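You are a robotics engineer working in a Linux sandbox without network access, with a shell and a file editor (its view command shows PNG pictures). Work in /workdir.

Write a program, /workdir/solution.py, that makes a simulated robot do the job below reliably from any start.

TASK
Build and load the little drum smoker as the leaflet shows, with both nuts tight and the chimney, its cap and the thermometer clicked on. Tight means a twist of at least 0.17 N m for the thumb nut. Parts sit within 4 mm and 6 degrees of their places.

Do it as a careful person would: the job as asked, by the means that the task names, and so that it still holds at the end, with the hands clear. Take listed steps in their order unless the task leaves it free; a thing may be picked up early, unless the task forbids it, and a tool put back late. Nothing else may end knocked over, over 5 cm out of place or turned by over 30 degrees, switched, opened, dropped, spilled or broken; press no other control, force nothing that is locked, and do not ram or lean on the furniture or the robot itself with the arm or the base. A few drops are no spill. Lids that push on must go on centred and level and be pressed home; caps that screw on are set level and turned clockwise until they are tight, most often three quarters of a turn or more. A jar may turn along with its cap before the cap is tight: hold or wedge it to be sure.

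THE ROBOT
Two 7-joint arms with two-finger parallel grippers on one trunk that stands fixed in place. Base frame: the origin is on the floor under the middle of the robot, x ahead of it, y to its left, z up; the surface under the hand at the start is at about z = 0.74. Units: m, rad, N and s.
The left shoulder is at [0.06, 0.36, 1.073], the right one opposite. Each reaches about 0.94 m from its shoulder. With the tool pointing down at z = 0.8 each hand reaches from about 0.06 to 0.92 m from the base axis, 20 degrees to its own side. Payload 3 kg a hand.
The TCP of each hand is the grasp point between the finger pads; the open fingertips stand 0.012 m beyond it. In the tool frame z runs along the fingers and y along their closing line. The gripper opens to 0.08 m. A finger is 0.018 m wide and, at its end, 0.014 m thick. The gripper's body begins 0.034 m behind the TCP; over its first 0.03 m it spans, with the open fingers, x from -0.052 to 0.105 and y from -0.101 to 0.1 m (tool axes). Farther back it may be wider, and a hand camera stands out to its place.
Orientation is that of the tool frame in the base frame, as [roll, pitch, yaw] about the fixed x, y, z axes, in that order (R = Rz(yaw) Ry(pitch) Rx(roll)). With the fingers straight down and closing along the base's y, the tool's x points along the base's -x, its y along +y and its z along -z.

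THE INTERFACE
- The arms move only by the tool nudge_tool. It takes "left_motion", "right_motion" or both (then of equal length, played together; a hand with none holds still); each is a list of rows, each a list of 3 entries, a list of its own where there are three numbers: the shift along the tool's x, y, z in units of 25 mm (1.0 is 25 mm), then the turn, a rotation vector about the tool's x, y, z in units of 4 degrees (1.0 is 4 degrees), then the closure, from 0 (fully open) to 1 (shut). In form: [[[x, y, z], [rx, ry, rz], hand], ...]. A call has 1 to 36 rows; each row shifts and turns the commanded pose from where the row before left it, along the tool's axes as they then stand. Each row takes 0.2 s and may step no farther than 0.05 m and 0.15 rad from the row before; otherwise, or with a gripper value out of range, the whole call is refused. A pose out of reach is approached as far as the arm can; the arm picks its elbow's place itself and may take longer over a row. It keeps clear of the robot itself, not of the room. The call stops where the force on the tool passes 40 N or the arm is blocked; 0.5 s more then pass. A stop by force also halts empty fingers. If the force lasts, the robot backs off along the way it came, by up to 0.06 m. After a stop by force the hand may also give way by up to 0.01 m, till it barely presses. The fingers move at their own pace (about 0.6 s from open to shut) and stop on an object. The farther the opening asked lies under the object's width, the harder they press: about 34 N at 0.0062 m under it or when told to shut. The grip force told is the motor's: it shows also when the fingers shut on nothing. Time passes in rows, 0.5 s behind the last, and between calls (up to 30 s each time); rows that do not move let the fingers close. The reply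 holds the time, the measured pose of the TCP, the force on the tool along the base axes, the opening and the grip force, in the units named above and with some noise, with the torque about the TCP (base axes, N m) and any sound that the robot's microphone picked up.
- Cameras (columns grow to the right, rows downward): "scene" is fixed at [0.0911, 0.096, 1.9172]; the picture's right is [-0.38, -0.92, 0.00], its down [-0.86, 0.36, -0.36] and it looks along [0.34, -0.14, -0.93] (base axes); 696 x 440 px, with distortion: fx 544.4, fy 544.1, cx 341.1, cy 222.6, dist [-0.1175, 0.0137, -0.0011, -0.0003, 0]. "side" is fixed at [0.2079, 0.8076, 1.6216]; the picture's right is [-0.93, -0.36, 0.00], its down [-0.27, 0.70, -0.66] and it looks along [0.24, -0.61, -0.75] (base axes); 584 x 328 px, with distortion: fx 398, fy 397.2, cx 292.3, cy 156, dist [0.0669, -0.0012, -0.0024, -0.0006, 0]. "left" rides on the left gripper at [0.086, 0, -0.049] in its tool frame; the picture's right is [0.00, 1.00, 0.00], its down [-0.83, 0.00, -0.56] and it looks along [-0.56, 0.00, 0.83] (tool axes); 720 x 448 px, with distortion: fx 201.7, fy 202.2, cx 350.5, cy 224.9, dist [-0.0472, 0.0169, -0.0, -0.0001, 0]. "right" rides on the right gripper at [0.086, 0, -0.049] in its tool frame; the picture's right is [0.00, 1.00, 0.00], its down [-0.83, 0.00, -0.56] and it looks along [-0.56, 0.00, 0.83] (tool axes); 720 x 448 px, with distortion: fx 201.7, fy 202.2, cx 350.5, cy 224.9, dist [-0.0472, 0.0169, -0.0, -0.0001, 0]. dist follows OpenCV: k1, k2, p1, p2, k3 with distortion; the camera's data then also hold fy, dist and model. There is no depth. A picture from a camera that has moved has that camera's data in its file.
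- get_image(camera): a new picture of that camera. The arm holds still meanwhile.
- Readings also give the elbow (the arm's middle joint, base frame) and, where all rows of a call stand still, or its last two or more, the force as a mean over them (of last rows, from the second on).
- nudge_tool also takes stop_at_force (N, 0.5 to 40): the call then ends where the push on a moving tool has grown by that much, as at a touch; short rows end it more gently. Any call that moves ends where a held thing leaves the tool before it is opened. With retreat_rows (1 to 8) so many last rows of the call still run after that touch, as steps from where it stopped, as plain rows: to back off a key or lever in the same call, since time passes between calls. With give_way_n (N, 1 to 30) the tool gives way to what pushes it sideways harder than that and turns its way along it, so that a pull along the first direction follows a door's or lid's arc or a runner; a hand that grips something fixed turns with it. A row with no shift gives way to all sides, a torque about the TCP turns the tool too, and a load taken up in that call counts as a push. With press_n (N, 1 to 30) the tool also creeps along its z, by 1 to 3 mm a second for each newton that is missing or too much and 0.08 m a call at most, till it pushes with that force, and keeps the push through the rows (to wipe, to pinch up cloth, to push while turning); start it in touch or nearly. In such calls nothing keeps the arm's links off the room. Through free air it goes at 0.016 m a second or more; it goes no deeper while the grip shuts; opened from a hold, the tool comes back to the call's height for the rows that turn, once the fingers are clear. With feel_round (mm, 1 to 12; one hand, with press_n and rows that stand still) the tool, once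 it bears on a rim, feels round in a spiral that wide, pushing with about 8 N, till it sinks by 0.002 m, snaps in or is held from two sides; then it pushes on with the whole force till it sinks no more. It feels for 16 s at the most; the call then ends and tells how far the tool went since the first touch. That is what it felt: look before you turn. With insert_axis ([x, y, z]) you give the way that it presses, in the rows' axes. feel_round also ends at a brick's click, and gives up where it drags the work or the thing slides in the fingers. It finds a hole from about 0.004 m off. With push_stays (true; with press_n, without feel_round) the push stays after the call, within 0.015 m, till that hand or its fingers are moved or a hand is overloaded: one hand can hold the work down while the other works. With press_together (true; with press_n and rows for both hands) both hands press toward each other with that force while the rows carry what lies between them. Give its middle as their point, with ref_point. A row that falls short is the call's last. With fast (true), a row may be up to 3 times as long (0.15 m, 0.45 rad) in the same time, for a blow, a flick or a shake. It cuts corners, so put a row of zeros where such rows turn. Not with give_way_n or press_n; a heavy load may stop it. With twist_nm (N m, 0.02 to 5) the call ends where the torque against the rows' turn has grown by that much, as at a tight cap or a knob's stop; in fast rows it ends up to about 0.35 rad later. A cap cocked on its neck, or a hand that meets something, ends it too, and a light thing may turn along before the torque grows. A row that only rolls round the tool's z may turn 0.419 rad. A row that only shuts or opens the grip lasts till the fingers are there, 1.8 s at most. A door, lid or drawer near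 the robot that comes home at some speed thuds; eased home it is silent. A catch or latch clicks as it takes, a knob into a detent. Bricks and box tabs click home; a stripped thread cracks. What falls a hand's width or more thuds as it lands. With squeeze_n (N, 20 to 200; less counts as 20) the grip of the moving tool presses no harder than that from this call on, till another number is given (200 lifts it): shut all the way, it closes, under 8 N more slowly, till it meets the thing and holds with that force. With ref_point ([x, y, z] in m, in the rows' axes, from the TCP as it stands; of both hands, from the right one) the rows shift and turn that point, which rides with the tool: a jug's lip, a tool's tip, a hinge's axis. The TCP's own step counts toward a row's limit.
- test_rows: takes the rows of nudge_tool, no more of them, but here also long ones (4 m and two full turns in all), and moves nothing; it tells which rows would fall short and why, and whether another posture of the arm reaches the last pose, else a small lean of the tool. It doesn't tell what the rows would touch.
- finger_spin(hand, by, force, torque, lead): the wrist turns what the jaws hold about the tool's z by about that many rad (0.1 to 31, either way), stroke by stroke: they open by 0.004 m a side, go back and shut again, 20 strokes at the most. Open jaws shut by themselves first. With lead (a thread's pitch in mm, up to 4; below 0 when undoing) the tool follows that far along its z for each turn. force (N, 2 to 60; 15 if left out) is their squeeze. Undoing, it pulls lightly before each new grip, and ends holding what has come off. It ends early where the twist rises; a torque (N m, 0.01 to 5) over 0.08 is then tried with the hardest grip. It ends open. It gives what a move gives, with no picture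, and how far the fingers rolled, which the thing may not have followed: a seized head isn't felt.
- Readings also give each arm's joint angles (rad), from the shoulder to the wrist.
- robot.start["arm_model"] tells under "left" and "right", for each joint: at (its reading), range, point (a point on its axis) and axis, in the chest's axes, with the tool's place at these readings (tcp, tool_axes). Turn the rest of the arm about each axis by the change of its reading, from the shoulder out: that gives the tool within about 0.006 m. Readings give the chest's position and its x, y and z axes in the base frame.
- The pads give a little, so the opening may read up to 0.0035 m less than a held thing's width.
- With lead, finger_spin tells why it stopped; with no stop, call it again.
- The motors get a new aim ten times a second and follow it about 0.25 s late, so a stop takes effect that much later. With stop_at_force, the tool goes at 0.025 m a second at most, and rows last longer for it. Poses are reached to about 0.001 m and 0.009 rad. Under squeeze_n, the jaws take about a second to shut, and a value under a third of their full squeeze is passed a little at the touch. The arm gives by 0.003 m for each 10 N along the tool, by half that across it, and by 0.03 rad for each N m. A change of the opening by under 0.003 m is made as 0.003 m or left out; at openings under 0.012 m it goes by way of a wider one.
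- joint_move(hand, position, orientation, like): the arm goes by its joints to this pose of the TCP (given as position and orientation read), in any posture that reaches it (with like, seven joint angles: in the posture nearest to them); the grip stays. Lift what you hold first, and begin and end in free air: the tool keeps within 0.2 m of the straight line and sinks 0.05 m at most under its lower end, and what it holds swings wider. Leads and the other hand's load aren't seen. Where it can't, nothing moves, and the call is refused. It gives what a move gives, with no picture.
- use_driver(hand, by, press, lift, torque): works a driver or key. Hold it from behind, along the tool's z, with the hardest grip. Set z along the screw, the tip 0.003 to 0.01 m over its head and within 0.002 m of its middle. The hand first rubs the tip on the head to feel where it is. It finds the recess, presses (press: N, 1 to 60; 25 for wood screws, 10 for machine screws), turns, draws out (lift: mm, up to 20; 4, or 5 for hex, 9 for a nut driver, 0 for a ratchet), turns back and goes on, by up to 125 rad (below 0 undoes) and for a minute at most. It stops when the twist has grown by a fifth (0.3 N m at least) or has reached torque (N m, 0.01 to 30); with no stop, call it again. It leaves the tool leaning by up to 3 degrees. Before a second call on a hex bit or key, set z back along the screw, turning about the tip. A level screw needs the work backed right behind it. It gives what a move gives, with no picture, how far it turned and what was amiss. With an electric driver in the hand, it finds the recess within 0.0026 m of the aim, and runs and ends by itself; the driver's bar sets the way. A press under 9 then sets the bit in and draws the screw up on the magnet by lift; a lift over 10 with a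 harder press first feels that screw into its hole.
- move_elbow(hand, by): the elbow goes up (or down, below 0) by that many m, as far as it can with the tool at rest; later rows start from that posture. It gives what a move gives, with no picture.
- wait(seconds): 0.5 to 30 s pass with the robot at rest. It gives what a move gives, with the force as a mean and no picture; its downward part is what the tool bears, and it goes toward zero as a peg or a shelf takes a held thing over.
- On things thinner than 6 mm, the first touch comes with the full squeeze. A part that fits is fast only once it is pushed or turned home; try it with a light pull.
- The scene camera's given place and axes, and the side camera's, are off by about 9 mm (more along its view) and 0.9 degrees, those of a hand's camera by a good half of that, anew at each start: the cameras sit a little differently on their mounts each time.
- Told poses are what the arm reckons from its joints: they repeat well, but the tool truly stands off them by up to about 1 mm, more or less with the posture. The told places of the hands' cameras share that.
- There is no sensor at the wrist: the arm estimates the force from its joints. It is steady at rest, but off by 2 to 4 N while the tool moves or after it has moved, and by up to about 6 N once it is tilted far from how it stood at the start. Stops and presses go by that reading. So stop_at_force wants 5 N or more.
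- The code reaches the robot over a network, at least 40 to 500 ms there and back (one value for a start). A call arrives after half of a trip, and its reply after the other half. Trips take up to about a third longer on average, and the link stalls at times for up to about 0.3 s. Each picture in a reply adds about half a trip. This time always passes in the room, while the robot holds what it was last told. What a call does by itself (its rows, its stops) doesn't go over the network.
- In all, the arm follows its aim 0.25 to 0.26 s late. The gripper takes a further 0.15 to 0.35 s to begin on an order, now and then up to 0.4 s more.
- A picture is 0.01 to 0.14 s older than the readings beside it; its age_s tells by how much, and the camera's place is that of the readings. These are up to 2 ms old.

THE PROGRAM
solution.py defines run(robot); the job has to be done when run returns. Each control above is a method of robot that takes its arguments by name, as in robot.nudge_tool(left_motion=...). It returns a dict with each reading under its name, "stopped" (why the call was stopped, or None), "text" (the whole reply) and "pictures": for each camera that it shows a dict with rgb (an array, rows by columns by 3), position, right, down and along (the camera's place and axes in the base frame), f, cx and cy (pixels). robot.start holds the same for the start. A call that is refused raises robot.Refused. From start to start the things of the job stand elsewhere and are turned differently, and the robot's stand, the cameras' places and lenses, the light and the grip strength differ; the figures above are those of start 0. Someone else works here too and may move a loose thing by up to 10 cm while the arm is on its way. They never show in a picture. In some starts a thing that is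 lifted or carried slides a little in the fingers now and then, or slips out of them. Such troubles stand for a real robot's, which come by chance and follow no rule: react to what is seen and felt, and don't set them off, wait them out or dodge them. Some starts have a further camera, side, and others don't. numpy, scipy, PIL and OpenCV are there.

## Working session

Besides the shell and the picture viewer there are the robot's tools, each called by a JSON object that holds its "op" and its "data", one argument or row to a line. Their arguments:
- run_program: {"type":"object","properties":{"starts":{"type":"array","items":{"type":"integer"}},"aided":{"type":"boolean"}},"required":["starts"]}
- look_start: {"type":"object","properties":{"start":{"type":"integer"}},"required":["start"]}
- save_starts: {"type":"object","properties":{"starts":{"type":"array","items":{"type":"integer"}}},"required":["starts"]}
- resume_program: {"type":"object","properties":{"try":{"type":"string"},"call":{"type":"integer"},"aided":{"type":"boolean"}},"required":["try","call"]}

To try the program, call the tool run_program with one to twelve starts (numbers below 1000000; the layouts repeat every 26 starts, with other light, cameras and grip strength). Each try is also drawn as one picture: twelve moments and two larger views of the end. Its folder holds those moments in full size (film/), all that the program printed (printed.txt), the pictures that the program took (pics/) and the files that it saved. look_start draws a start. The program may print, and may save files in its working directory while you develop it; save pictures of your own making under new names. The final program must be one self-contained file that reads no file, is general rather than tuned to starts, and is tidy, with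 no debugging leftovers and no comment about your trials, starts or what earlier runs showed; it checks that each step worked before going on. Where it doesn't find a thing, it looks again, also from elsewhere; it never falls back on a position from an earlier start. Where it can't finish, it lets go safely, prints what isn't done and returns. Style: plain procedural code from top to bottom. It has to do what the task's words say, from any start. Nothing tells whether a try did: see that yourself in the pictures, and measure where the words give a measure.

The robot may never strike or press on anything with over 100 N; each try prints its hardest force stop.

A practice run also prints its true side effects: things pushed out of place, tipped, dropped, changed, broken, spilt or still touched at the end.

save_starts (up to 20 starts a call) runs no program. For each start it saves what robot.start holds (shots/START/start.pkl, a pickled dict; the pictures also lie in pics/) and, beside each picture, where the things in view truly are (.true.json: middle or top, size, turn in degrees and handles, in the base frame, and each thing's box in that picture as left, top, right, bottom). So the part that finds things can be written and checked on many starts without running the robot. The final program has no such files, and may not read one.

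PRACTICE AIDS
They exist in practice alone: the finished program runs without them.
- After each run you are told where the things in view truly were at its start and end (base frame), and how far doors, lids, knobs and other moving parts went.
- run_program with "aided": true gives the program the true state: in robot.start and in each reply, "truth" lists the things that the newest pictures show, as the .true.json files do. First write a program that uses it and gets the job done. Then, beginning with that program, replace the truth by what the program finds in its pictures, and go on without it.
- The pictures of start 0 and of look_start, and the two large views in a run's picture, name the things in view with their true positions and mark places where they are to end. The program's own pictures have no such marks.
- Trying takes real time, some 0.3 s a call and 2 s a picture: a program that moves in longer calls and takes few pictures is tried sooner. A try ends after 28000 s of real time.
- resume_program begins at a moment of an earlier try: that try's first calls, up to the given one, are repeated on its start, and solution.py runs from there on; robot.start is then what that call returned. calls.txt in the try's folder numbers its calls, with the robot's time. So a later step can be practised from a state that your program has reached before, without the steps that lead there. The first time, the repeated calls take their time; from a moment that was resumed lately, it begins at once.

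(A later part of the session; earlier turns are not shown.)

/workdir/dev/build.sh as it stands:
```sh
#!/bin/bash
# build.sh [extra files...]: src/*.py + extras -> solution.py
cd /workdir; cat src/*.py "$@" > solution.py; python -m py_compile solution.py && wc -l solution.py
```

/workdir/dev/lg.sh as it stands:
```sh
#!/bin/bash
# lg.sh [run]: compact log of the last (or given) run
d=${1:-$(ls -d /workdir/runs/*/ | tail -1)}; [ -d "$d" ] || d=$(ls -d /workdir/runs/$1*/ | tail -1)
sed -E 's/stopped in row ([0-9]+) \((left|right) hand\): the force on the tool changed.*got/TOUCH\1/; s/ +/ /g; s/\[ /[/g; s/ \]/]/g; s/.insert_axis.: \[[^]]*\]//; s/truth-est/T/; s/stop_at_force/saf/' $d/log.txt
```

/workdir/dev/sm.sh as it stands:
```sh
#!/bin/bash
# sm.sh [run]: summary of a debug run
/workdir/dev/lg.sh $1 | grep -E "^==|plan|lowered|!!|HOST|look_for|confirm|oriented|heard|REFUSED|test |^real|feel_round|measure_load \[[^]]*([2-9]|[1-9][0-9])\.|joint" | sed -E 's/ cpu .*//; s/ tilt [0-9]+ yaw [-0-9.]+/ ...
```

```bash
cd /workdir; cat src/j_steps.py; cat dev/dbg.py
```

```text
# ---------------------------------------------------------------- the steps

CLICKING = 'thermometer', 'chimney', 'cap'
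# The tool's poses on a nut, from the foot of its stud with x pointing inward; the best centred come first.
NUT_HOLDS = [pointing((x, 0, z), 0, pitch) for x, z, pitch in (
    (-2, 20.5, 19), (-3, 21.5, 16.5), (-3, 25.5, 19), (-4, 25.5, 16), (-5, 22, 14), (-5, 25.5, 15), (-6, 25.5, 14.5))]
NUT_OPENING = 33
FREE_THREAD = 2020
TIGHT = 0.17
LID_HEIGHT = 111.2


def push_on_top(hand, part, home):
    """Presses a part to the pose home with the fingertips, till it clicks."""
    part['doubtful'] = True
    T = pointing(apply(home, Z * (part['cloud'][:, 2].max() + 12)), wrist_yaw(hand, tool(hand)))
    opening[hand] = 10 if part['kind'] == 'chimney' else 0
    above = raised(T, 10 + max((part['pose'] - home)[2, 3], 0))
    move(hand, raised(above, 30), above, within=2.5)
    feel(hand, raised(T, -2))
    for force in 22, 30:
        if not clicked():
            press(hand, force)
    move(hand, raised(T, 50), within=20)
    if not clicked():
        if part['kind'] == 'chimney':
            part['pose'] = home @ END_OVER_END
        raise Trouble(f'the {part["kind"]} did not click')
    part['doubtful'] = False


def install(kind, host, offset, *way_in):
    """Fits a loose part of this kind at the offset on the host, coming by the steps of way_in; returns it."""
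    shunned = []
    for _ in range(10):
        try:
            part, (hand, grip, T, leave), direct = choose(at_hand(kind), host['pose'] @ offset, shunned)
            shunned.append((hand, T))
            take(hand, part, grip, T)
            place = leave @ inv(grip['tool'])
            if not direct:
                set_down(hand, place @ inv(loads[hand]['pose']))
                continue
            sounds.clear()
            within = way_in[-1][2] - 4.5 if kind in CLICKING else 3
            lower(hand, host, inv(host['pose']) @ place, way_in, within)
            if kind in CLICKING:
                press(hand, 15)
            part = release(hand)
            if kind in CLICKING and not clicked():
                push_on_top(hand, part, host['pose'] @ offset)
            part['pose'] = host['pose'] @ offset
            confirm(hand, part)
            part['home'] = True
            return part
        except Trouble as trouble:
            print(f'Trying again: {trouble}.')
            let_go()
    raise Trouble(f'the {kind} could not be fitted')


def stud(hand, drum):
    return drum['pose'] @ spin(180 * (hand == 'right')) @ shift(-116, 0, 3.3)


def nut_hold(foot, swing):
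    """The first hold that keeps the hand off the drum and the rack through this swing, and the room it leaves."""
    others = [part for part in world if part['kind'] != 'nut']
    rooms = [min(clearance(foot @ spin(yaw) @ hold, NUT_OPENING, others) for yaw in np.linspace(-swing, swing, 9))
             for hold in NUT_HOLDS]
    k = np.argmax(np.minimum(rooms, 2.2))
    return NUT_HOLDS[k], rooms[k]


def sweeps(feet, swing, length):
    """For each hand the poses of one clockwise stroke of length rows, and its angle: twice the swing, if that fits."""
    holds = {hand: nut_hold(foot, swing) for hand, foot in feet.items()}
    if swing > 12 and min(room for _, room in holds.values()) < 1.5:
        return sweeps(feet, swing - 6, length)
    yaws = np.linspace(swing, -swing, length + 1)
    return {hand: [feet[hand] @ spin(yaw) @ holds[hand][0] for yaw in yaws] for hand in feet}, 2 * swing


def strokes(sweep, count):
    """The hands turn their nuts together: count times they open, swing back, shut and swing on."""
    motion = {}
    for hand, turning in sweep.items():
        last, motion[hand + '_motion'] = tool(hand), []
        for _ in range(count):
            back = [nudged(last, share * apart(last, turning[0])) for share in (0, 1 / 3, 2 / 3, 1, 1)]
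            for opening[hand], poses in (NUT_OPENING, back), (0, turning):
                motion[hand + '_motion'] += rows(hand, poses, poses[0])
            last = turning[-1]
    if call('nudge_tool', fast=True, **motion)['stopped']:
        raise Trouble('a hand was stopped at its nut')
    if any(abs(gap(hand) - GRIPS['nut'][0]['width']) > 2 for hand in sweep):
        raise Trouble('the jaws missed a nut')


def run_down(feet, swing, thread):
    """Turns the nuts by quick strokes for as far as thread['free'] allows, and counts that down."""
    sweep, stroke = sweeps(feet, swing, 3)
    while thread['free'] >= stroke:
        count = min(4, thread['free'] // stroke)
        thread['free'] -= count * stroke
        strokes(sweep, count)


def twist(hand, foot):
    """The torque in N m about the stud that the arm reckons."""
    lever = (tool(hand) - foot)[:3, 3] / 1000
    return now['reading'][hand + '_torque'][2] + np.cross(lever, now['reading'][hand + '_wrist_force'])[2]


def open_off_nuts(feet):
    """Opens the jaws; returns for each hand the twist that it bore till then."""
    loaded = {hand: twist(hand, foot) for hand, foot in feet.items()}
    opening.update({hand: NUT_OPENING for hand in feet})
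    call('nudge_tool', **{hand + '_motion': rows(hand, [tool(hand)]) for hand in feet})
    return {hand: loaded[hand] - twist(hand, foot) for hand, foot in feet.items()}


def reach_nuts(drum):
    """Brings each hand down round the nut on its side; returns the feet of the studs."""
    for hand in HANDS:
        if np.linalg.norm((tool(hand) - stud(hand, drum))[:2, 3]) > 60:
            park(hand)
    hold, feet = NUT_HOLDS[-1], {}
    for hand in HANDS:
        opening[hand] = NUT_OPENING + 4
        travel(hand, raised(stud(hand, drum) @ hold, 45))
        follow(drum, [look(hand)])
        feet[hand] = stud(hand, drum)
        if feel(hand, raised(feet[hand] @ hold, 30), feet[hand] @ hold, step=4, force=7):
            raise Trouble('the fingers met something beside a nut')
    return feet


def runs_free(twists):
    return not twists or len(twists) == 4 and np.mean(twists) < 0.06


def is_done(twists):
    """Whether the nut has stood against enough long strokes. Each takes it on a little, the more the harder it twists."""
    return len(twists) >= 8 and len(twists) >= min(33 * (1.35 * TIGHT / max(np.mean(twists), 0.01) - 1), 28)


def tighten(drum, nuts):
    """Screws both nuts down, one with each hand, and turns on while the pads slide; returns the twists that they bore."""
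    twists, thread = {hand: [] for hand in HANDS}, dict(free=FREE_THREAD)
    for _ in range(4):
        try:
            feet = reach_nuts(drum)
            run_down(feet, 36, thread)
            for _ in range(40):
                free = {hand: feet[hand] for hand in HANDS if runs_free(twists[hand])}
                if free:
                    run_down(free, 16, dict(free=260))
                    twists.update({hand: [] for hand in free})
                loose = {hand: feet[hand] for hand in HANDS if not is_done(twists[hand])}
                if loose:
                    strokes(sweeps(loose, 8, 20)[0], 1)
                    for hand, torque in open_off_nuts(loose).items():
                        twists[hand].append(torque)
        except Trouble as trouble:
            print(f'Trying again: {trouble}.')
        for hand in HANDS:
            opening[hand] = NUT_OPENING + 4
            play(hand, [raised(tool(hand), height) for height in (0, 10, 25, 45)])
        if all(is_done(twists[hand]) for hand in HANDS):
            for hand, nut in zip(HANDS, nuts):
                nut['pose'] = stud(hand, drum)
            return [np.mean(twists[hand]) for hand in HANDS]
    raise Trouble('the nuts did not come tight')


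def square_lid(drum, lid, left, right):
    """Sees by its left and right fittings whether the lid has turned on the drum, and turns it back by its knob."""
    for _ in range(4):
        views = views_of(centre(lid), 120, yaws=(-75, 75))
        follow(drum, views)
        ends = [centre(track(part, views, obstacles(part), grid(16, 2), (5, 5, 0.4, 0.1, 0.1, 0.01), margin=0))
                for part in (left, right)]
        yaw = heading(ends[1] - ends[0])
        turn = wrap(yaw - heading(drum['pose'][:3, 0]))
        if abs(turn) < 2.5:
            return
        knob = apply(drum['pose'], (0, 0, LID_HEIGHT + 61))
        hand, T = min(itertools.product(HANDS, (pointing(knob, yaw), pointing(knob, yaw + 180))),
                      key=lambda choice: strain(*choice))
        park(other_hand(hand))
        opening[hand] = 38
        travel(hand, raised(T, 40))
        if not feel(hand, T):
            opening[hand], T = 0, nudged(T, np.r_[0, 0, 0, -turn * Z])
            play(hand, [tool(hand), raised(tool(hand), 1.5), raised(T, 1.5), T])
        opening[hand] = 38
        play(hand, [raised(tool(hand), height) for height in (0, 10, 25, 45)])
    raise Trouble('the lid does not sit square')


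def build(to_do):
    """Works through the leaflet, and strikes each step off the list once it is done."""
    base = survey()
    basket = install('basket', base, shift(z=28), (0, 0, 45))
    to_do.remove('basket')
    install('chunk', basket, shift(z=3), (0, 0, 10))
    for x, y in PEGS:
        install('briquette', basket, shift(x, y, 3), (0, 0, 20))
    to_do.remove('fuel')
    drum = install('drum', base, shift(z=70.3), (0, 0, 19))
    to_do.remove('drum')
    twists = tighten(drum, [install('nut', drum, shift(x, 0, 9.5), (0, 0, 9)) for x in (-116, 116)])
    print('The nuts stand against {:.2f} and {:.2f} N m, where the pads slide.'.format(*twists))
    to_do.remove('nuts')
    if min(twists) >= TIGHT:
        to_do.remove('proof that the nuts are tight')
    for y in 24, -24:
        install('rod', drum, shift(0, y, 102) @ LYING, (0, -0.4 * y, 25), (0, -0.4 * y, 11), (0, 0, 11))
    to_do.remove('rods')
    for x in 42, 14, -14, -42:
        install('hanger', drum, shift(x, 0, 107.3), (0, 0, 90))
    to_do.remove('sausages')
    lid = install('lid', drum, shift(z=LID_HEIGHT), (0, 0, 12))
    to_do.remove('lid')
    thermometer = install('thermometer', lid, shift(-46, 0, 39), (0, 0, 21))
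    to_do.remove('thermometer')
    chimney = install('chimney', lid, shift(45, 0, 38), (0, 0, 12.5))
    to_do.remove('chimney')
    cap = install('cap', chimney, shift(z=38.3), (0, 0, 12.5))
    to_do.remove('cap')
    square_lid(drum, lid, thermometer, cap)
    to_do.remove('last check')


def run(robot):
    now.update(robot=robot, reading=robot.start)
    to_do = ['basket', 'fuel', 'drum', 'nuts', 'proof that the nuts are tight', 'rods', 'sausages', 'lid',
             'thermometer', 'chimney', 'cap', 'last check']
    try:
        build(to_do)
    except Trouble as trouble:
        print(f'Stopped because {trouble}.')
    print(f'Not done: {", ".join(to_do)}.' if to_do else 'The smoker is built and loaded.')
    try:
        let_go()
        for hand in HANDS if 'mat' in fixed else ():
            park(hand)
    except Trouble as trouble:
        print(f'The hands are not parked: {trouble}.')


# ---------------------------------------------------------------- dev
import pickle, time, os, sys, traceback, builtins
np.set_printoptions(precision=1, suppress=True, linewidth=200)
DEV = dict(n=0, log=None, done=[], skip=0, stop=99, S=np.eye(4), t0=time.time(), path=None, pics=[])
def log(*a):
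    if DEV['log'] is None: DEV['log'] = open('log.txt', 'w')
    builtins.print(*a, file=DEV['log'], flush=True)
def print(*a): builtins.print(*a); log('!!', *a)
class Spy:
    def __init__(s, r): s.r = r; s.start = r.start; s.Refused = r.Refused
    def __getattr__(s, name):
        def f(**k):
            t0 = time.time()
            try: out = getattr(s.r, name)(**k)
            except s.Refused as e: log('REFUSED', name, e); raise
            DEV['n'] += 1
            if 'truth' in out: DEV['truth'] = out['truth']
            if name == 'test_rows':
                if any('fall short' in x for x in out): log(DEV['n'], 'test', out['text'][:170])
                return out
            if name == 'get_image': log(DEV['n'], 'pic', k['camera']); return out
            known = ('clock', 'chest', 'left_', 'right_', 'pictures', 'text', 'stopped', 'truth', 'left joints allow', 'right joints allow')
            extra = {a: b for a, b in out.items() if not a.startswith(known)}
            opts = {a: b for a, b in k.items() if 'motion' not in a and a not in ('insert_axis', 'position', 'orientation', 'like')}
            now['reading'] = out
            for h in [h for h in HANDS if h + '_motion' in k or k.get('hand') == h]:
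                T = tool(h)
                log(DEV['n'], 't%.0f/%.0f' % (out['clock'], time.time() - t0), h[0], name[:5], len(k.get(h + '_motion', [])), opts or '', apply(inv(DEV['S']), T[:3, 3]), 'y%.0f l%.1f' % (wrist_yaw(h, T), 180 - lean(T)),
                    'F', np.array(out[h + '_wrist_force']), 'Mz%.2f' % out[h + '_torque'][2], 'gap %.1f/%.0f' % (gap(h), out[h + '_finger_force']), 'q3 %.1f' % out[h + '_joint angles'][2], out['stopped'] or '', extra or '')
            return out
        return f
STATE = 'bias opening mount fixed world loads'.split()
def slim(x):
    if isinstance(x, dict) and 'cloud' in x: return {k: v for k, v in x.items() if k not in ('cloud', 'solids', 'middle', 'radius')}
    return x
def save(name):
    st = {k: globals()[k] for k in STATE}
    idx = [next((i for i, p in enumerate(world) if p is d), None) for d in DEV['done']]
    for k, i in enumerate(idx):
        if i is not None: world[i]['step'] = k
    st['world'] = [slim(p) for p in world]; st['fixed'] = {k: slim(v) for k, v in fixed.items()}
    pickle.dump((st, DEV['n'], len(idx), DEV['S'], DEV['start']), open(f'state_{name}.pkl', 'wb')); log('## saved', name, 'at call', DEV['n'], 'real %.0f' % (time.time() - DEV['t0']), 'cpu %.0f' % time.process_time())
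def restore(path):
    st, DEV['n'], DEV['skip'], DEV['S'], DEV['start'] = pickle.load(open(path, 'rb'))
    fat = lambda x: {**MODELS[x['kind']], **x} if isinstance(x, dict) else x
    st['world'] = [fat(p) for p in st['world']]; st['fixed'] = {k: fat(v) for k, v in st['fixed'].items()}
    for k, v in st.items():
        globals()[k].clear(); (globals()[k].extend if isinstance(v, list) else globals()[k].update)(v)
def true_near(part):
    c = centre(part); ts = [t for t in DEV.get('truth', []) if part['kind'] == t['name'].split()[-1].replace('bowl', 'base').replace('chunk', 'chunk')]
    if not ts: return ''
    t = min(ts, key=lambda t: np.linalg.norm(np.array(t['centre']) * 1000 - c))
    return 'T%s tilt %s yaw %s' % (np.array(t['centre']) * 1000 - c, t['tilt'], t['yaw'])
def show(part): return '%s %s l%.1f y%.1f s%.2f %s' % (part['kind'], apply(inv(DEV['S']), part['pose'][:3, 3]), lean(part['pose']), heading(part['pose'][:3, 0]), part.get('support', 0), true_near(part))
class Enough(Exception): pass
def wrap_step(name):
    f = globals()[name]
    def g(*a, **k):
        i = len(DEV['done'])
        if i < DEV['skip']:
            out = next((p for p in world if p.get('step') == i), None); DEV['done'].append(out); return [9, 9] if name == 'tighten' else out
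        if i > DEV['stop']: raise Enough
        if i and i not in DEV.get('only', [i]): DEV['done'].append(None); return [9, 9] if name == 'tighten' else None
        log('==', i, name, a[0] if a and isinstance(a[0], str) else '')
        try: out = f(*a, **k)
        except Trouble as e:
            if not DEV.get('go on'): raise
            print('FAILED', e); out = None
        DEV['done'].append(out)
        if name == 'survey':
            DEV['S'] = out['pose'].copy(); log(out['pose'][:3, 3], {h: apart(np.eye(4), mount[h]) for h in HANDS})
            for p in world: log('  ', show(p))
        save('%02d' % i); return out
    globals()[name] = g
for _n in 'survey', 'install', 'tighten': wrap_step(_n)
_track, _open, _choose, _orient, _look_for, _lower, _run, _look, _hold = track, open_off_nuts, choose, orient_chimney, look_for, lower, run, look, nut_hold
def track(part, views, others, shifts, leeway, guesses=(), margin=0.08):
    out = _track(part, views, others, shifts, leeway, guesses, margin); who = sys._getframe(1).f_code.co_name
    inhand = who == 'measure_load'
    pickle.dump((who, slim(part), [slim(o) for o in others], shifts, leeway, [slim(g) for g in guesses], margin, [(v['n'], v['gap'], v['tool'], v['hand']) for v in views], dict(mount), slim(out)), open('tracks.pkl', 'ab'))
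    log('  ', who, apart(part['pose'], out['pose']), show(dict(out, pose=tool(views[0]['hand']) @ inv(views[0]['tool']) @ out['pose']) if inhand else out)); return out
def look(hand):
    v = _look(hand); DEV['pics'].append(DEV['n']); v['n'] = len(DEV['pics']); return v
def open_off_nuts(h):
    out = _open(h); log('   twist', {k[0]: round(float(v), 2) for k, v in out.items()}); return out
def nut_hold(foot, ch):
    out = _hold(foot, ch); key = (tuple(out[0][:3, 3]), ch, round(foot[1, 3]))
    if key not in DEV: DEV[key] = 1; log('   hold', out[0][:3, 3], ch, 'room %.1f' % out[1])
    return out
def nuts_true(): return [(np.array(t['centre']) * 1000, t['yaw']) for t in DEV.get('truth', []) if 'nut' in t['name']]
_strokes, _follow = strokes, follow
def strokes(*a):
    try: _strokes(*a)
    finally: log('   nuts', *nuts_true())
def follow(host, *a):
    T = host['pose']; _follow(host, *a)
    if np.linalg.norm(apart(T, host['pose'])) > 4: log('   HOST MOVED', apart(T, host['pose']), show(host))
def choose(*a):
    t = time.process_time(); out = _choose(*a); hand, grip, T, leave = out[1]; grip = grip['tool']
    log('   plan', show(out[0]), '' if out[2] else 'STOPOVER', hand, grip[:3, 3], 'pitch %.0f' % (180 - lean(grip)), 'cpu %.1f' % (time.process_time() - t)); return out
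def orient_chimney(part):
    _orient(part); log('   oriented', show(part), part['pose'][:3, 2])
def look_for(kind, *a):
    _look_for(kind, *a); log('   look_for', kind, [show(p) for p in loose_parts(kind)])
def lower(*a):
    _lower(*a); log('   lowered %.1f' % (carried(a[0])['pose'] - a[1]['pose'] @ a[2])[2, 3])
def run(robot):
    DEV['start'] = {k: v for k, v in robot.start.items() if 'joint' in k}; DEV['truth'] = robot.start.get('truth', [])
    if DEV['path']: restore(DEV['path'])
    spy = Spy(robot); spy.start = dict(robot.start)
    spy.start.update(DEV['start'])
    try: _run(spy)
    except Enough: log('enough')
    log('real %.0f' % (time.time() - DEV['t0']), 'cpu %.0f' % time.process_time())
```

```bash
cd /workdir; for d in runs/039_start*; do echo "=== $d"; sed -n '/^\[/,/## saved 00/p' $d/log.txt | grep -E "^   (base|rack|block|leaflet|hanger|drum|lid|basket|rod|briquette|nut|cap|chunk|chimney|thermometer|rests)" | awk '{k=$1; for(i=1;i<=NF;i++){ if($i ~ /^s[0-9.-]+$/) s=$i; if ($i ~ /^l[0-9.]+$/) l=$i}; printf "%s:%s:%s ", substr(k,1,5), s, l} END {print ""}'; grep "## saved 00" $d/log.txt; done
```

```text
=== runs/039_start10
base:s0.00:l0.1 rack:s0.37:l0.1 block:s0.41:l0.1 leafl:s0.76:l30.1 hange:s0.67:l0.1 hange:s0.65:l0.2 hange:s0.63:l0.2 hange:s0.56:l0.2 drum:s0.77:l0.1 lid:s0.66:l0.4 baske:s0.65:l0.2 rod:s0.69:l90.0 rod:s0.62:l90.0 briqu:s0.95:l0.0 briqu:s0.94:l0.0 briqu:s0.92:l0.0 briqu:s0.88:l0.0 nut:s0.76:l0.0 nut:s0.73:l0.0 cap:s0.73:l0.0 chunk:s0.82:l0.0 chimn:s0.66:l90.0 therm:s0.77:l0.0 rests:s0.00:l0.0 rests:s0.00:l0.0 
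## saved 00 at call 39 real 339 cpu 58
=== runs/039_start14
base:s0.00:l0.1 rack:s0.47:l0.2 block:s0.65:l0.1 leafl:s0.82:l30.0 hange:s0.70:l0.2 hange:s0.67:l0.3 hange:s0.64:l0.3 hange:s0.58:l0.1 drum:s0.75:l0.2 lid:s0.77:l0.2 baske:s0.65:l0.2 rod:s0.69:l90.0 rod:s0.65:l90.0 briqu:s0.94:l0.0 briqu:s0.94:l0.0 briqu:s0.93:l0.0 briqu:s0.91:l0.0 nut:s0.80:l0.0 nut:s0.74:l0.0 cap:s0.83:l0.0 chunk:s0.82:l0.0 chimn:s0.65:l90.0 therm:s0.78:l0.0 rests:s0.00:l0.0 rests:s0.00:l0.0 
## saved 00 at call 39 real 337 cpu 58
=== runs/039_start15
base:s0.00:l0.1 rack:s0.41:l0.1 block:s0.51:l0.1 leafl:s0.72:l30.0 hange:s0.68:l0.1 hange:s0.68:l0.1 hange:s0.62:l0.2 hange:s0.59:l0.0 drum:s0.75:l0.1 lid:s0.62:l0.4 baske:s0.65:l0.3 rod:s0.76:l90.0 rod:s0.71:l89.9 briqu:s0.97:l0.0 briqu:s0.94:l0.0 briqu:s0.93:l0.0 briqu:s0.93:l0.0 nut:s0.70:l0.7 nut:s0.70:l0.0 cap:s0.81:l0.0 chunk:s0.83:l0.0 chimn:s0.69:l90.0 therm:s0.82:l0.0 rests:s0.00:l0.0 rests:s0.00:l0.0 
## saved 00 at call 39 real 446 cpu 62
=== runs/039_start16
base:s0.00:l0.1 rack:s0.49:l0.1 block:s0.42:l0.1 leafl:s0.78:l30.1 hange:s0.72:l0.1 hange:s0.71:l0.1 hange:s0.61:l0.1 hange:s0.58:l0.0 drum:s0.77:l0.2 lid:s0.63:l0.5 baske:s0.66:l0.3 rod:s0.72:l90.0 rod:s0.69:l90.0 briqu:s0.95:l0.0 briqu:s0.94:l0.0 briqu:s0.93:l0.6 briqu:s0.90:l0.0 nut:s0.77:l0.0 nut:s0.76:l0.0 cap:s0.79:l0.0 chunk:s0.73:l0.6 chimn:s0.51:l90.0 therm:s0.87:l0.0 rests:s0.00:l0.0 rests:s0.00:l0.0 
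## saved 00 at call 39 real 514 cpu 74
=== runs/039_start18
base:s0.00:l0.1 rack:s0.44:l0.2 block:s0.63:l0.1 leafl:s0.76:l30.0 hange:s0.64:l0.1 hange:s0.65:l0.1 hange:s0.61:l0.2 hange:s0.58:l0.1 drum:s0.67:l0.2 lid:s0.53:l7.4 baske:s0.60:l0.3 rod:s0.75:l90.0 rod:s0.65:l90.0 briqu:s0.96:l0.0 briqu:s0.96:l0.0 briqu:s0.93:l0.0 briqu:s0.93:l0.0 nut:s0.69:l0.0 nut:s0.67:l0.0 cap:s0.77:l0.0 chunk:s0.87:l0.0 chimn:s0.63:l90.0 therm:s0.77:l0.0 rests:s0.00:l0.0 rests:s0.00:l0.0 
## saved 00 at call 39 real 763 cpu 130
=== runs/039_start19
base:s0.00:l0.1 rack:s0.41:l0.2 block:s0.53:l0.1 leafl:s0.75:l30.0 hange:s0.71:l0.0 hange:s0.63:l0.1 hange:s0.65:l0.3 hange:s0.58:l0.2 drum:s0.74:l0.2 lid:s0.78:l0.5 baske:s0.65:l0.3 rod:s0.68:l90.0 rod:s0.66:l90.0 briqu:s0.98:l0.0 briqu:s0.97:l0.0 briqu:s0.93:l0.7 briqu:s0.81:l0.6 nut:s0.79:l0.0 nut:s0.74:l0.1 cap:s0.83:l0.0 chunk:s0.82:l0.0 chimn:s0.61:l90.0 therm:s0.79:l0.0 rests:s0.00:l0.0 rests:s0.00:l0.0 
## saved 00 at call 39 real 445 cpu 62
=== runs/039_start20
base:s0.00:l0.2 rack:s0.43:l0.1 block:s0.58:l0.2 leafl:s0.78:l30.1 hange:s0.67:l0.2 hange:s0.66:l0.1 hange:s0.58:l0.1 hange:s0.55:l0.1 drum:s0.74:l0.1 lid:s0.77:l6.2 baske:s0.68:l0.3 rod:s0.65:l90.0 rod:s0.58:l90.0 briqu:s0.96:l0.0 briqu:s0.94:l0.0 briqu:s0.94:l0.0 briqu:s0.92:l0.0 nut:s0.77:l0.0 nut:s0.72:l0.0 cap:s0.80:l0.0 chunk:s0.78:l0.0 chimn:s0.70:l89.6 therm:s0.76:l0.0 rests:s0.00:l0.0 rests:s0.00:l0.0 
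## saved 00 at call 39 real 355 cpu 60
=== runs/039_start22
base:s0.00:l0.2 rack:s0.38:l0.1 block:s0.37:l0.1 leafl:s0.74:l30.1 hange:s0.71:l0.0 hange:s0.64:l0.1 hange:s0.65:l0.2 hange:s0.57:l0.1 drum:s0.70:l0.2 lid:s0.68:l0.4 baske:s0.65:l0.3 rod:s0.76:l90.0 rod:s0.75:l90.0 briqu:s1.01:l0.0 briqu:s0.97:l0.0 briqu:s0.95:l0.0 briqu:s0.93:l0.3 nut:s0.75:l0.0 nut:s0.69:l0.0 cap:s0.83:l0.0 chunk:s0.82:l0.0 chimn:s0.56:l90.0 therm:s0.86:l0.0 rests:s0.00:l0.0 rests:s0.00:l0.0 
## saved 00 at call 39 real 330 cpu 61
=== runs/039_start23
base:s0.00:l0.2 rack:s0.43:l0.1 block:s0.61:l0.2 leafl:s0.81:l30.2 hange:s0.69:l0.0 hange:s0.68:l0.1 hange:s0.61:l0.2 hange:s0.58:l0.1 drum:s0.78:l0.3 lid:s0.80:l0.5 baske:s0.69:l0.4 rod:s0.76:l90.0 rod:s0.73:l90.0 briqu:s1.00:l0.0 briqu:s0.99:l0.0 briqu:s0.96:l0.0 briqu:s0.96:l0.0 nut:s0.78:l0.0 nut:s0.69:l0.8 cap:s0.76:l1.2 chunk:s0.86:l0.0 chimn:s0.67:l90.0 therm:s0.89:l0.0 rests:s0.00:l0.0 rests:s0.00:l0.0 
## saved 00 at call 39 real 434 cpu 61
=== runs/039_start25
base:s0.00:l0.1 rack:s0.42:l0.2 block:s0.64:l0.1 leafl:s0.78:l30.1 hange:s0.73:l0.1 hange:s0.67:l0.1 hange:s0.67:l0.3 hange:s0.62:l0.2 drum:s0.75:l0.3 lid:s0.77:l0.3 baske:s0.65:l0.1 rod:s0.74:l90.0 rod:s0.69:l90.0 briqu:s0.92:l0.0 briqu:s0.87:l0.0 briqu:s0.84:l0.0 briqu:s0.82:l0.0 nut:s0.78:l0.0 nut:s0.73:l0.0 cap:s0.77:l0.0 chunk:s0.82:l0.0 chimn:s0.55:l90.0 therm:s0.48:l57.1 rests:s0.00:l0.0 rests:s0.00:l0.0 
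## saved 00 at call 39 real 617 cpu 94
=== runs/039_start4
base:s0.00:l0.1 rack:s0.46:l0.1 block:s0.61:l0.1 leafl:s0.79:l30.0 hange:s0.71:l0.2 hange:s0.69:l0.0 hange:s0.67:l0.1 hange:s0.58:l0.0 drum:s0.75:l0.2 lid:s0.64:l1.0 baske:s0.63:l0.2 rod:s0.74:l90.0 rod:s0.66:l90.0 briqu:s0.96:l0.0 briqu:s0.95:l0.0 briqu:s0.93:l0.0 briqu:s0.92:l0.0 nut:s0.72:l0.0 nut:s0.70:l0.0 cap:s0.79:l0.0 chunk:s0.79:l0.0 chimn:s0.73:l88.9 therm:s0.85:l0.0 rests:s0.00:l0.0 rests:s0.00:l0.0 
## saved 00 at call 39 real 444 cpu 63
```

```bash
cd /workdir; ls runs/037_start27 | head -50; head -12 runs/037_start27/calls.txt | cut -c1-400; wc runs/037_start27/calls.txt; ls runs/037_start27/pics | head -6; cat runs/037_start27/pics/$(ls runs/037_start27/pics | grep json | sed -n 8p); nproc; free -g
```

```text
calls.txt
film
film.png
log.txt
pics
printed.txt
solution.py
state_00.pkl
state_01.pkl
state_02.pkl
state_03.pkl
state_04.pkl
state_05.pkl
state_06.pkl
state_07.pkl
state_08.pkl
state_09.pkl
state_10.pkl
state_11.pkl
state_12.pkl
state_13.pkl
state_14.pkl
state_15.pkl
state_16.pkl
state_17.pkl
state_18.pkl
state_19.pkl
state_20.pkl
tracks.pkl
1 2.2 s nudge_tool
2 5.0 s nudge_tool
3 5.6 s get_image
4 8.1 s nudge_tool
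5 8.7 s get_image
6 13.2 s nudge_tool
7 13.8 s get_image
8 16.9 s nudge_tool
9 17.5 s get_image
10 19.2 s nudge_tool
11 19.8 s get_image
12 21.5 s nudge_tool
 333 1332 7396 runs/037_start27/calls.txt
000_left.json
000_left.png
000_right.json
000_right.png
000_scene.json
000_scene.png
{"position": [0.5698, -0.0019, 1.0576], "right": [0.0041, 1.0, -0.0003], "down": [0.9696, -0.004, 0.2448], "along": [0.2447, -0.0014, -0.9696], "f": 201.7, "cx": 350.5, "cy": 224.9, "fy": 202.2, "dist": [-0.0472, 0.0169, -0.0, -0.0001, 0], "model": "radial", "age_s": 0.026}2
               total        used        free      shared  buff/cache   available
Mem:               3           0           3           0           0           3
Swap:              0           0           0
```

```bash
cd /workdir; dev/sm.sh runs/037_start27/ | cut -c1-420; awk 'length > 120' src/*.py | wc -l;  awk 'length > 125 {print FILENAME": "FNR": "length}' src/*.py
```

```text
0 :
1 basket: | plan [309.2 -140.8 0.1] l0.1 y81.7 s0.64 right [0. 0. 17.] pitch 0 | lowered 1.6 | confirm [-0.4 -0.1 0.6 0. -0.2 0.] s0.70 
2 chunk: | plan [183.8 -186.5 -0.1] l0.0 y-90.1 s0.77 right [0. 0. 29.] pitch 0 | lowered -0.1 | confirm [0.3 0.2 0.1 -0.1 0.1 0.] s0.65 
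3 briquette: | plan [180.1 56.9 0.4] l0.0 y-90.1 s0.93 right [0. 0. 27.] pitch 0 | lowered -1.0 | confirm [1.5 0.2 -0.3 0.7 -0.3 -0.] s0.79 
4 briquette: | plan [205.2 -1.4 0.2] l0.0 y-90.1 s0.89 left [0. 0. 27.] pitch 0 | lowered -0.6 | confirm [-0.1 -0.2 -0. 0.1 -0. -0.] s0.46 
5 briquette: | plan [195. -60.4 0.2] l0.0 y-90.1 s0.90 left [0. 0. 27.] pitch 0 | lowered -0.5 | confirm [0.3 0.1 -0.1 -0. 0.1 0.] s0.77 
6 briquette: | plan [130.9 -190.4 -0.3] l0.0 y-90.1 s0.85 left [0. 0. 27.] pitch 0 | lowered -0.3 | confirm [0.1 0.1 0.1 -0. 0.1 0.] s0.39 
7 drum: | plan [-400.1 -58.3 0.2] l0.2 y144.5 s0.69 left [-31.2 66.8 106.] pitch 0 |117 t274/21 l nudge 5 {'press_n': 8, 'feel_round': 4} [-33.5 67.6 175.9] y-64 l2.1 F [-1.5 0.2 -4.1] Mz-0.02 gap 3.4/42 q3 0.2 stopped in row 5 (left hand): it sank and bears again, or is he | lowered -0.9 | confirm [0.1 0.2 -0.2 -0.1 0. 0.] s0.61 
8 nut: | plan [64.9 -126.4 -0.6] l0.0 y-90.1 s0.77 left [-4. 0. 21.5] pitch 15 | lowered -0.6 | confirm [-0. -0. 0. 0. 0. -0.] s0.37 
9 nut: | plan [273.4 -35.8 0.1] l0.0 y-90.1 s0.73 right [-4. 0. 21.5] pitch 15 |142 t328/16 r nudge 5 {'press_n': 8, 'feel_round': 4} [120.1 0. 102.3] y90 l14.5 F [0.6 -0.1 0.8] Mz0.07 gap 23.8/42 q3 0.2 stopped in row 5 (right hand): it sank and bears again, or is held | lowered 1.0 | confirm [-0.7 -2.4 0.6 -0.5 -0.3 0.] s0.51 
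10 : |!! The nuts stand against 0.23 and 0.29 N m, where the pads slide.
11 rod: | plan [-65.8 -153.3 14.] l90.0 y-89.6 s0.65 left [-9. 0. 0.] pitch 90 | lowered 2.2 | confirm [-0.3 0. -0. 0. 0. 0.] s0.75 
12 rod: | plan [-65.3 -205.9 13.9] l90.0 y-89.8 s0.66 left [-9. 0. 0.] pitch 90 | lowered 0.7 | confirm [-0.3 0. -0. 0. 0. 0.1] s0.68 
13 hanger: | plan [-205. 0.1 100.] l0.3 y0.3 s0.62 left [0. 0. 15.] pitch 0 | lowered 0.9 | confirm [0.4 2.1 6.2 -0.2 0.2 -0.6] s0.74  | confirm [0.2 -0.9 2.3 0.5 0.2 -0.2] s0.67 
14 hanger: | plan [-204.9 40.1 100.] l0.2 y0.1 s0.54 left [0. 0. 15.] pitch 0 | lowered 2.2 | confirm [0.3 2.9 6.4 -1.9 0.6 -0.4] s0.73  | confirm [0.2 -0.1 0.2 0. 0.1 -0.1] s0.58 
15 hanger: | plan [-205.5 -39.5 99.7] l0.1 y0.2 s0.64 left [0. 0. 15.] pitch 0 | lowered 2.9 | confirm [0.5 0.2 3.2 -1.7 0.6 -0.6] s0.61 
16 hanger: | plan [-205.1 -79.3 99.8] l0.2 y0.2 s0.67 left [0. 0. 15.] pitch 0 | lowered 2.0 | confirm [0.1 -0.3 0.2 0. -0. 0.] s0.54 
17 lid: | plan [369.7 103.4 0.5] l0.3 y-19.7 s0.61 right [0. 0. 57.] pitch 0 | lowered 0.2 | confirm [0.3 0.1 -0. 0. -0.2 -0.] s0.81 
18 thermometer: | plan [-182.4 -152.6 -1.] l0.0 y-90.1 s0.72 left [0. 0. 36.1] pitch 25 | lowered 16.4 |283 t770/8 l nudge 5 {'press_n': 22} [-50.1 1.5 271.4] y-59 l0.3 F [-6.5 3.5 22.3] Mz0.16 gap 0.0/30 q3 0.7 {'heard': 'snap'} | confirm [0.1 0. 0.1 -0.1 0.1 0.] s0.81 
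19 chimney: | oriented chimney [87.3 -187.5 14.8] l90.0 y-68.4 s0.63 [-0.3 1. -0.] | plan [87.3 -187.5 14.8] l90.0 y-68.4 s0.63 STOPOVER right [-4.5 0. 24.] pitch 90 | plan [273.9 -194.9 15.2] l89.9 y112.6 s0.69 right [-4.5 0. 36.] pitch 40 | lowered 2.0 |313 t838/7 r nudge 5 {'press_n': 22} [40.6 1.3 281.3] y91 l0.2 F [-4.5 -1.6 21.5] Mz0.09 gap 10.1/0 q3 -0.4 {'heard': 'snap'} | confirm [-0.4 0. 0.1 -0. -0.2 -0.] s
20 cap: | plan [130.1 -132.4 -0.3] l0.0 y-90.1 s0.80 left [0. 0. 15.5] pitch 0 | lowered 0.9 |326 t868/7 l nudge 5 {'press_n': 15} [40.7 1.6 273.8] y-74 l0.5 F [-1.6 0. 15.5] Mz0.03 gap 36.4/42 q3 1.8 {'heard': 'snap'} | confirm [-0.1 -0.2 0.1 -0. -0. -0.] s0.69  |!! The smoker is built and loaded. |real 1943
7
```

```bash
cd /workdir; dev/build.sh dev/dbg.py
```

```text
1756 solution.py
```

{"op": "run_program", "data": {
  "starts": [112]
}}

```text
start 112: the program ran to its end; ended at 847 s after 339 calls; force stops 0; side effects: none; picture: runs/040_start112/film.png
truly, at the start (base frame, m): charcoal basket middle [0.341, -0.36, 0.762], turned -7.0 degrees; briquette middle [0.624, -0.073, 0.769], turned 178.0 degrees; briquette middle [0.578, -0.212, 0.769], turned 62.0 degrees; briquette middle [0.329, -0.194, 0.769], turned 93.0 degrees; briquette middle [0.384, -0.225, 0.769], turned -22.0 degrees; hickory chunk middle [0.288, -0.249, 0.771], turned -87.0 degrees; smoker drum middle [0.551, 0.375, 0.812], turned -179.0 degrees; hanging rod middle [0.311, 0.07, 0.767], turned -90.0 degrees; hanging rod middle [0.366, 0.07, 0.767], turned -90.0 degrees; sausage hanger middle [0.437, 0.21, 0.817], turned 0.0 degrees; sausage hanger middle [0.477, 0.21, 0.817], turned 0.0 degrees; sausage hanger middle [0.517, 0.21, 0.817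], turned 0.0 degrees; sausage hanger middle [0.557, 0.21, 0.817], turned 0.0 degrees; smoker lid middle [0.622, -0.374, 0.783], turned 34.0 degrees; thumb nut middle [0.268, -0.165, 0.763], turned 2.0 degrees; thumb nut middle [0.372, -0.055, 0.763], turned -90.0 degrees
truly, at the end (base frame, m): charcoal basket middle [0.515, 0.007, 0.79], turned -2.0 degrees; briquette middle [0.514, -0.036, 0.8], turned 115.0 degrees; briquette middle [0.475, 0.008, 0.8], turned 31.0 degrees; briquette middle [0.517, 0.05, 0.8], turned -39.0 degrees; hickory chunk middle [0.515, 0.007, 0.802], turned -29.0 degrees; smoker drum middle [0.516, 0.006, 0.882], turned 90.0 degrees; hanging rod middle [0.492, 0.005, 0.925], turned -90.0 degrees; hanging rod middle [0.54, 0.007, 0.925], turned -90.0 degrees; sausage hanger middle [0.517, 0.048, 0.897], turned -90.0 degrees; sausage hanger middle [0.516, -0.01, 0.897], turned -91.0 degrees; sausage hanger middle [0.516, -0.036, 0.897], turned -90.0 degrees; sausage hanger middle [0.517, 0.02, 0.897], turned -90.0 degrees; smoker lid middle [0.516, 0.006, 0.967], turned -89.0 degrees; thumb nut middle [0.517, -0.11, 0.837], turned -133.0 degrees; thumb nut middle [0.515, 0.122, 0.837], turned 179.0 degrees; chimney middle [0.517, -0.04, 0.996], turned -105.0 degrees
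The nuts stand against 0.21 and 0.19 N m, where the pads slide.
The smoker is built and loaded.
```

```bash
cd /workdir; dev/sm.sh runs/040_start112/ | cut -c1-900
```

```text
0 :
1 basket: | plan [365.3 -176. 0.6] l0.3 y82.8 s0.64 right [0. 0. 18.] pitch 8 | lowered 0.9 | confirm [-0. 0.2 0.5 0.1 -0.3 0.1] s0.52 
2 chunk: | plan [254.3 -228.8 0.5] l0.0 y-90.0 s0.85 STOPOVER right [0. 0. 32.1] pitch 25 | plan [74.2 -223.6 0.4] l0.2 y90.5 s0.74 right [0. 0. 29.] pitch 0 | lowered 0.8 | confirm [0. -0. -0. 0. 0. -0.] s0.65 
3 briquette: | plan [78. 107.3 0.1] l0.4 y-90.0 s0.67 left [0. 0. 27.] pitch 0 | lowered -0.8 | confirm [-0.2 -0.1 0.1 -0. -0.1 0.] s0.50 
4 briquette: | plan [217.1 61.5 -0.7] l0.0 y-90.0 s0.88 right [0. 0. 27.] pitch 0 | lowered -1.0 | confirm [-0.1 0.3 -0.1 -0.1 -0.1 0.] s0.53 
5 briquette: | plan [230.5 -132.8 0.2] l0.0 y-90.0 s0.90 right [0. 0. 27.] pitch 0 | lowered -0.6 | confirm [-0.1 0.1 0.1 -0.1 -0. 0.] s0.56 
6 briquette: | plan [199.2 -188.1 -0.7] l0.0 y-90.0 s0.92 left [0. 0. 27.] pitch 0 | lowered -1.1 | confirm [0.1 0.1 -0.1 -0. 0. 0.] s0.58 
7 drum: | plan [-370.2 33.8 0.2] l0.3 y1.4 s0.64 left [0. 73.8 106.] pitch 0 | lowered -0.1 | confirm [-0.1 -0.1 -0.3 0.1 -0.1 0.1] s0.57 
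8 nut: | plan [60.2 -144.7 0.2] l0.0 y-90.0 s0.73 left [-4. 0. 21.5] pitch 15 | lowered 0.3 | confirm [0.1 -0.1 0.1 0. 0. -0.] s0.40 
9 nut: | plan [170.4 -248.8 -0.2] l0.9 y-90.0 s0.64 right [-4. 0. 21.5] pitch 20 | lowered -0.2 | confirm [-0. -0.1 -0.1 0. -0. -0.] s0.43 
10 : |!! The nuts stand against 0.21 and 0.19 N m, where the pads slide.
11 rod: | plan [-64.7 -150.5 14.] l90.0 y90.1 s0.72 left [-9. 0. -20.] pitch 90 | lowered 0.4 | confirm [0.1 0. -0. 0. -0. -0.2] s0.60 
12 rod: | plan [-65.2 -205.6 13.8] l90.0 y-90.1 s0.72 left [-9. 0. 0.] pitch 90 | lowered -1.0 | confirm [-0.3 -0. -0. -0. 0. 0.] s0.73 
13 hanger: | plan [-205.4 -0.2 99.8] l0.3 y0.4 s0.58 left [0. 0. 15.] pitch 0 | lowered 1.2 | confirm [-1.1 2.1 5.5 0.2 0. -0.3] s0.68  | confirm [0.1 -0. 0.4 0.1 -0.1 0.] s0.57 
14 hanger: | plan [-205.7 -39.9 99.7] l0.2 y0.0 s0.61 left [0. 0. 15.] pitch 0 | lowered 1.5 | confirm [-1.3 -1.9 0.7 -0.6 0.6 -0.9] s0.57 
15 hanger: | plan [-205.9 39.6 99.5] l0.3 y1.0 s0.50 left [0. 0. 15.] pitch 0 | lowered 1.6 | confirm [0.3 4. 6.4 -1.4 -0.3 -0.] s0.58  | confirm [0.3 1.2 2.6 1.1 0.1 0.1] s0.53 
16 hanger: | plan [-205.7 -79.7 99.3] l0.2 y0.1 s0.69 left [0. 0. 15.] pitch 0 | lowered 2.0 | confirm [0.4 2.5 6.4 1.8 -0.3 -0.] s0.50  | confirm [0.2 -0.3 0.1 0. 0. -0.1] s0.49 
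17 lid: | plan [378.7 100.7 -1.2] l7.9 y33.4 s0.53 right [0. 0. 57.] pitch 0 | lowered 0.2 | confirm [-0.2 -0.3 0.1 0.1 -0.2 0.1] s0.74 
18 thermometer: | plan [-310.1 -151.2 -0.8] l0.0 y-90.0 s0.84 left [0. 0. 34.5] pitch 12 | lowered 15.6 |297 t762/7 l nudge 5 {'press_n': 22} [-45.7 -1.8 271.4] y-74 l0.1 F [-6.5 2.5 20.6] Mz-0.02 gap 0.0/26 q3 0.1 {'heard': 'snap'} | confirm [0.2 -0.3 0.3 0.2 0.1 -0.] s0.78 
19 chimney: | oriented chimney [164.6 -86.8 16.1] l89.9 y-46.5 s0.72 [0.7 -0.7 0.] | plan [164.6 -86.8 16.1] l89.9 y-46.5 s0.72 right [-4.5 0. 36.] pitch 40 | lowered 2.6 |319 t807/6 r nudge 5 {'press_n': 22} [43.4 -1.3 281.] y76 l0.2 F [-5.3 -5.7 22.5] Mz-0.14 gap 10.3/0 q3 -0.0 {'heard': 'snap'} | confirm [0.4 -0.1 0.1 -0. 0.2 0.] s0.79 
20 cap: | plan [113.8 -134. -0.2] l0.0 y-90.0 s0.78 right [0. 0. 15.5] pitch 0 | lowered 1.8 |331 t830/7 r nudge 5 {'press_n': 15} [44.9 -0.7 273.4] y75 l0.1 F [-3.2 -2.9 15.1] Mz-0.10 gap 35.8/35 q3 -0.0 {'heard': 'snap'} | confirm [-0.1 -0.1 -0. 0.1 -0. -0.] s0.49  |!! The smoker is built and loaded. |real 2105
```

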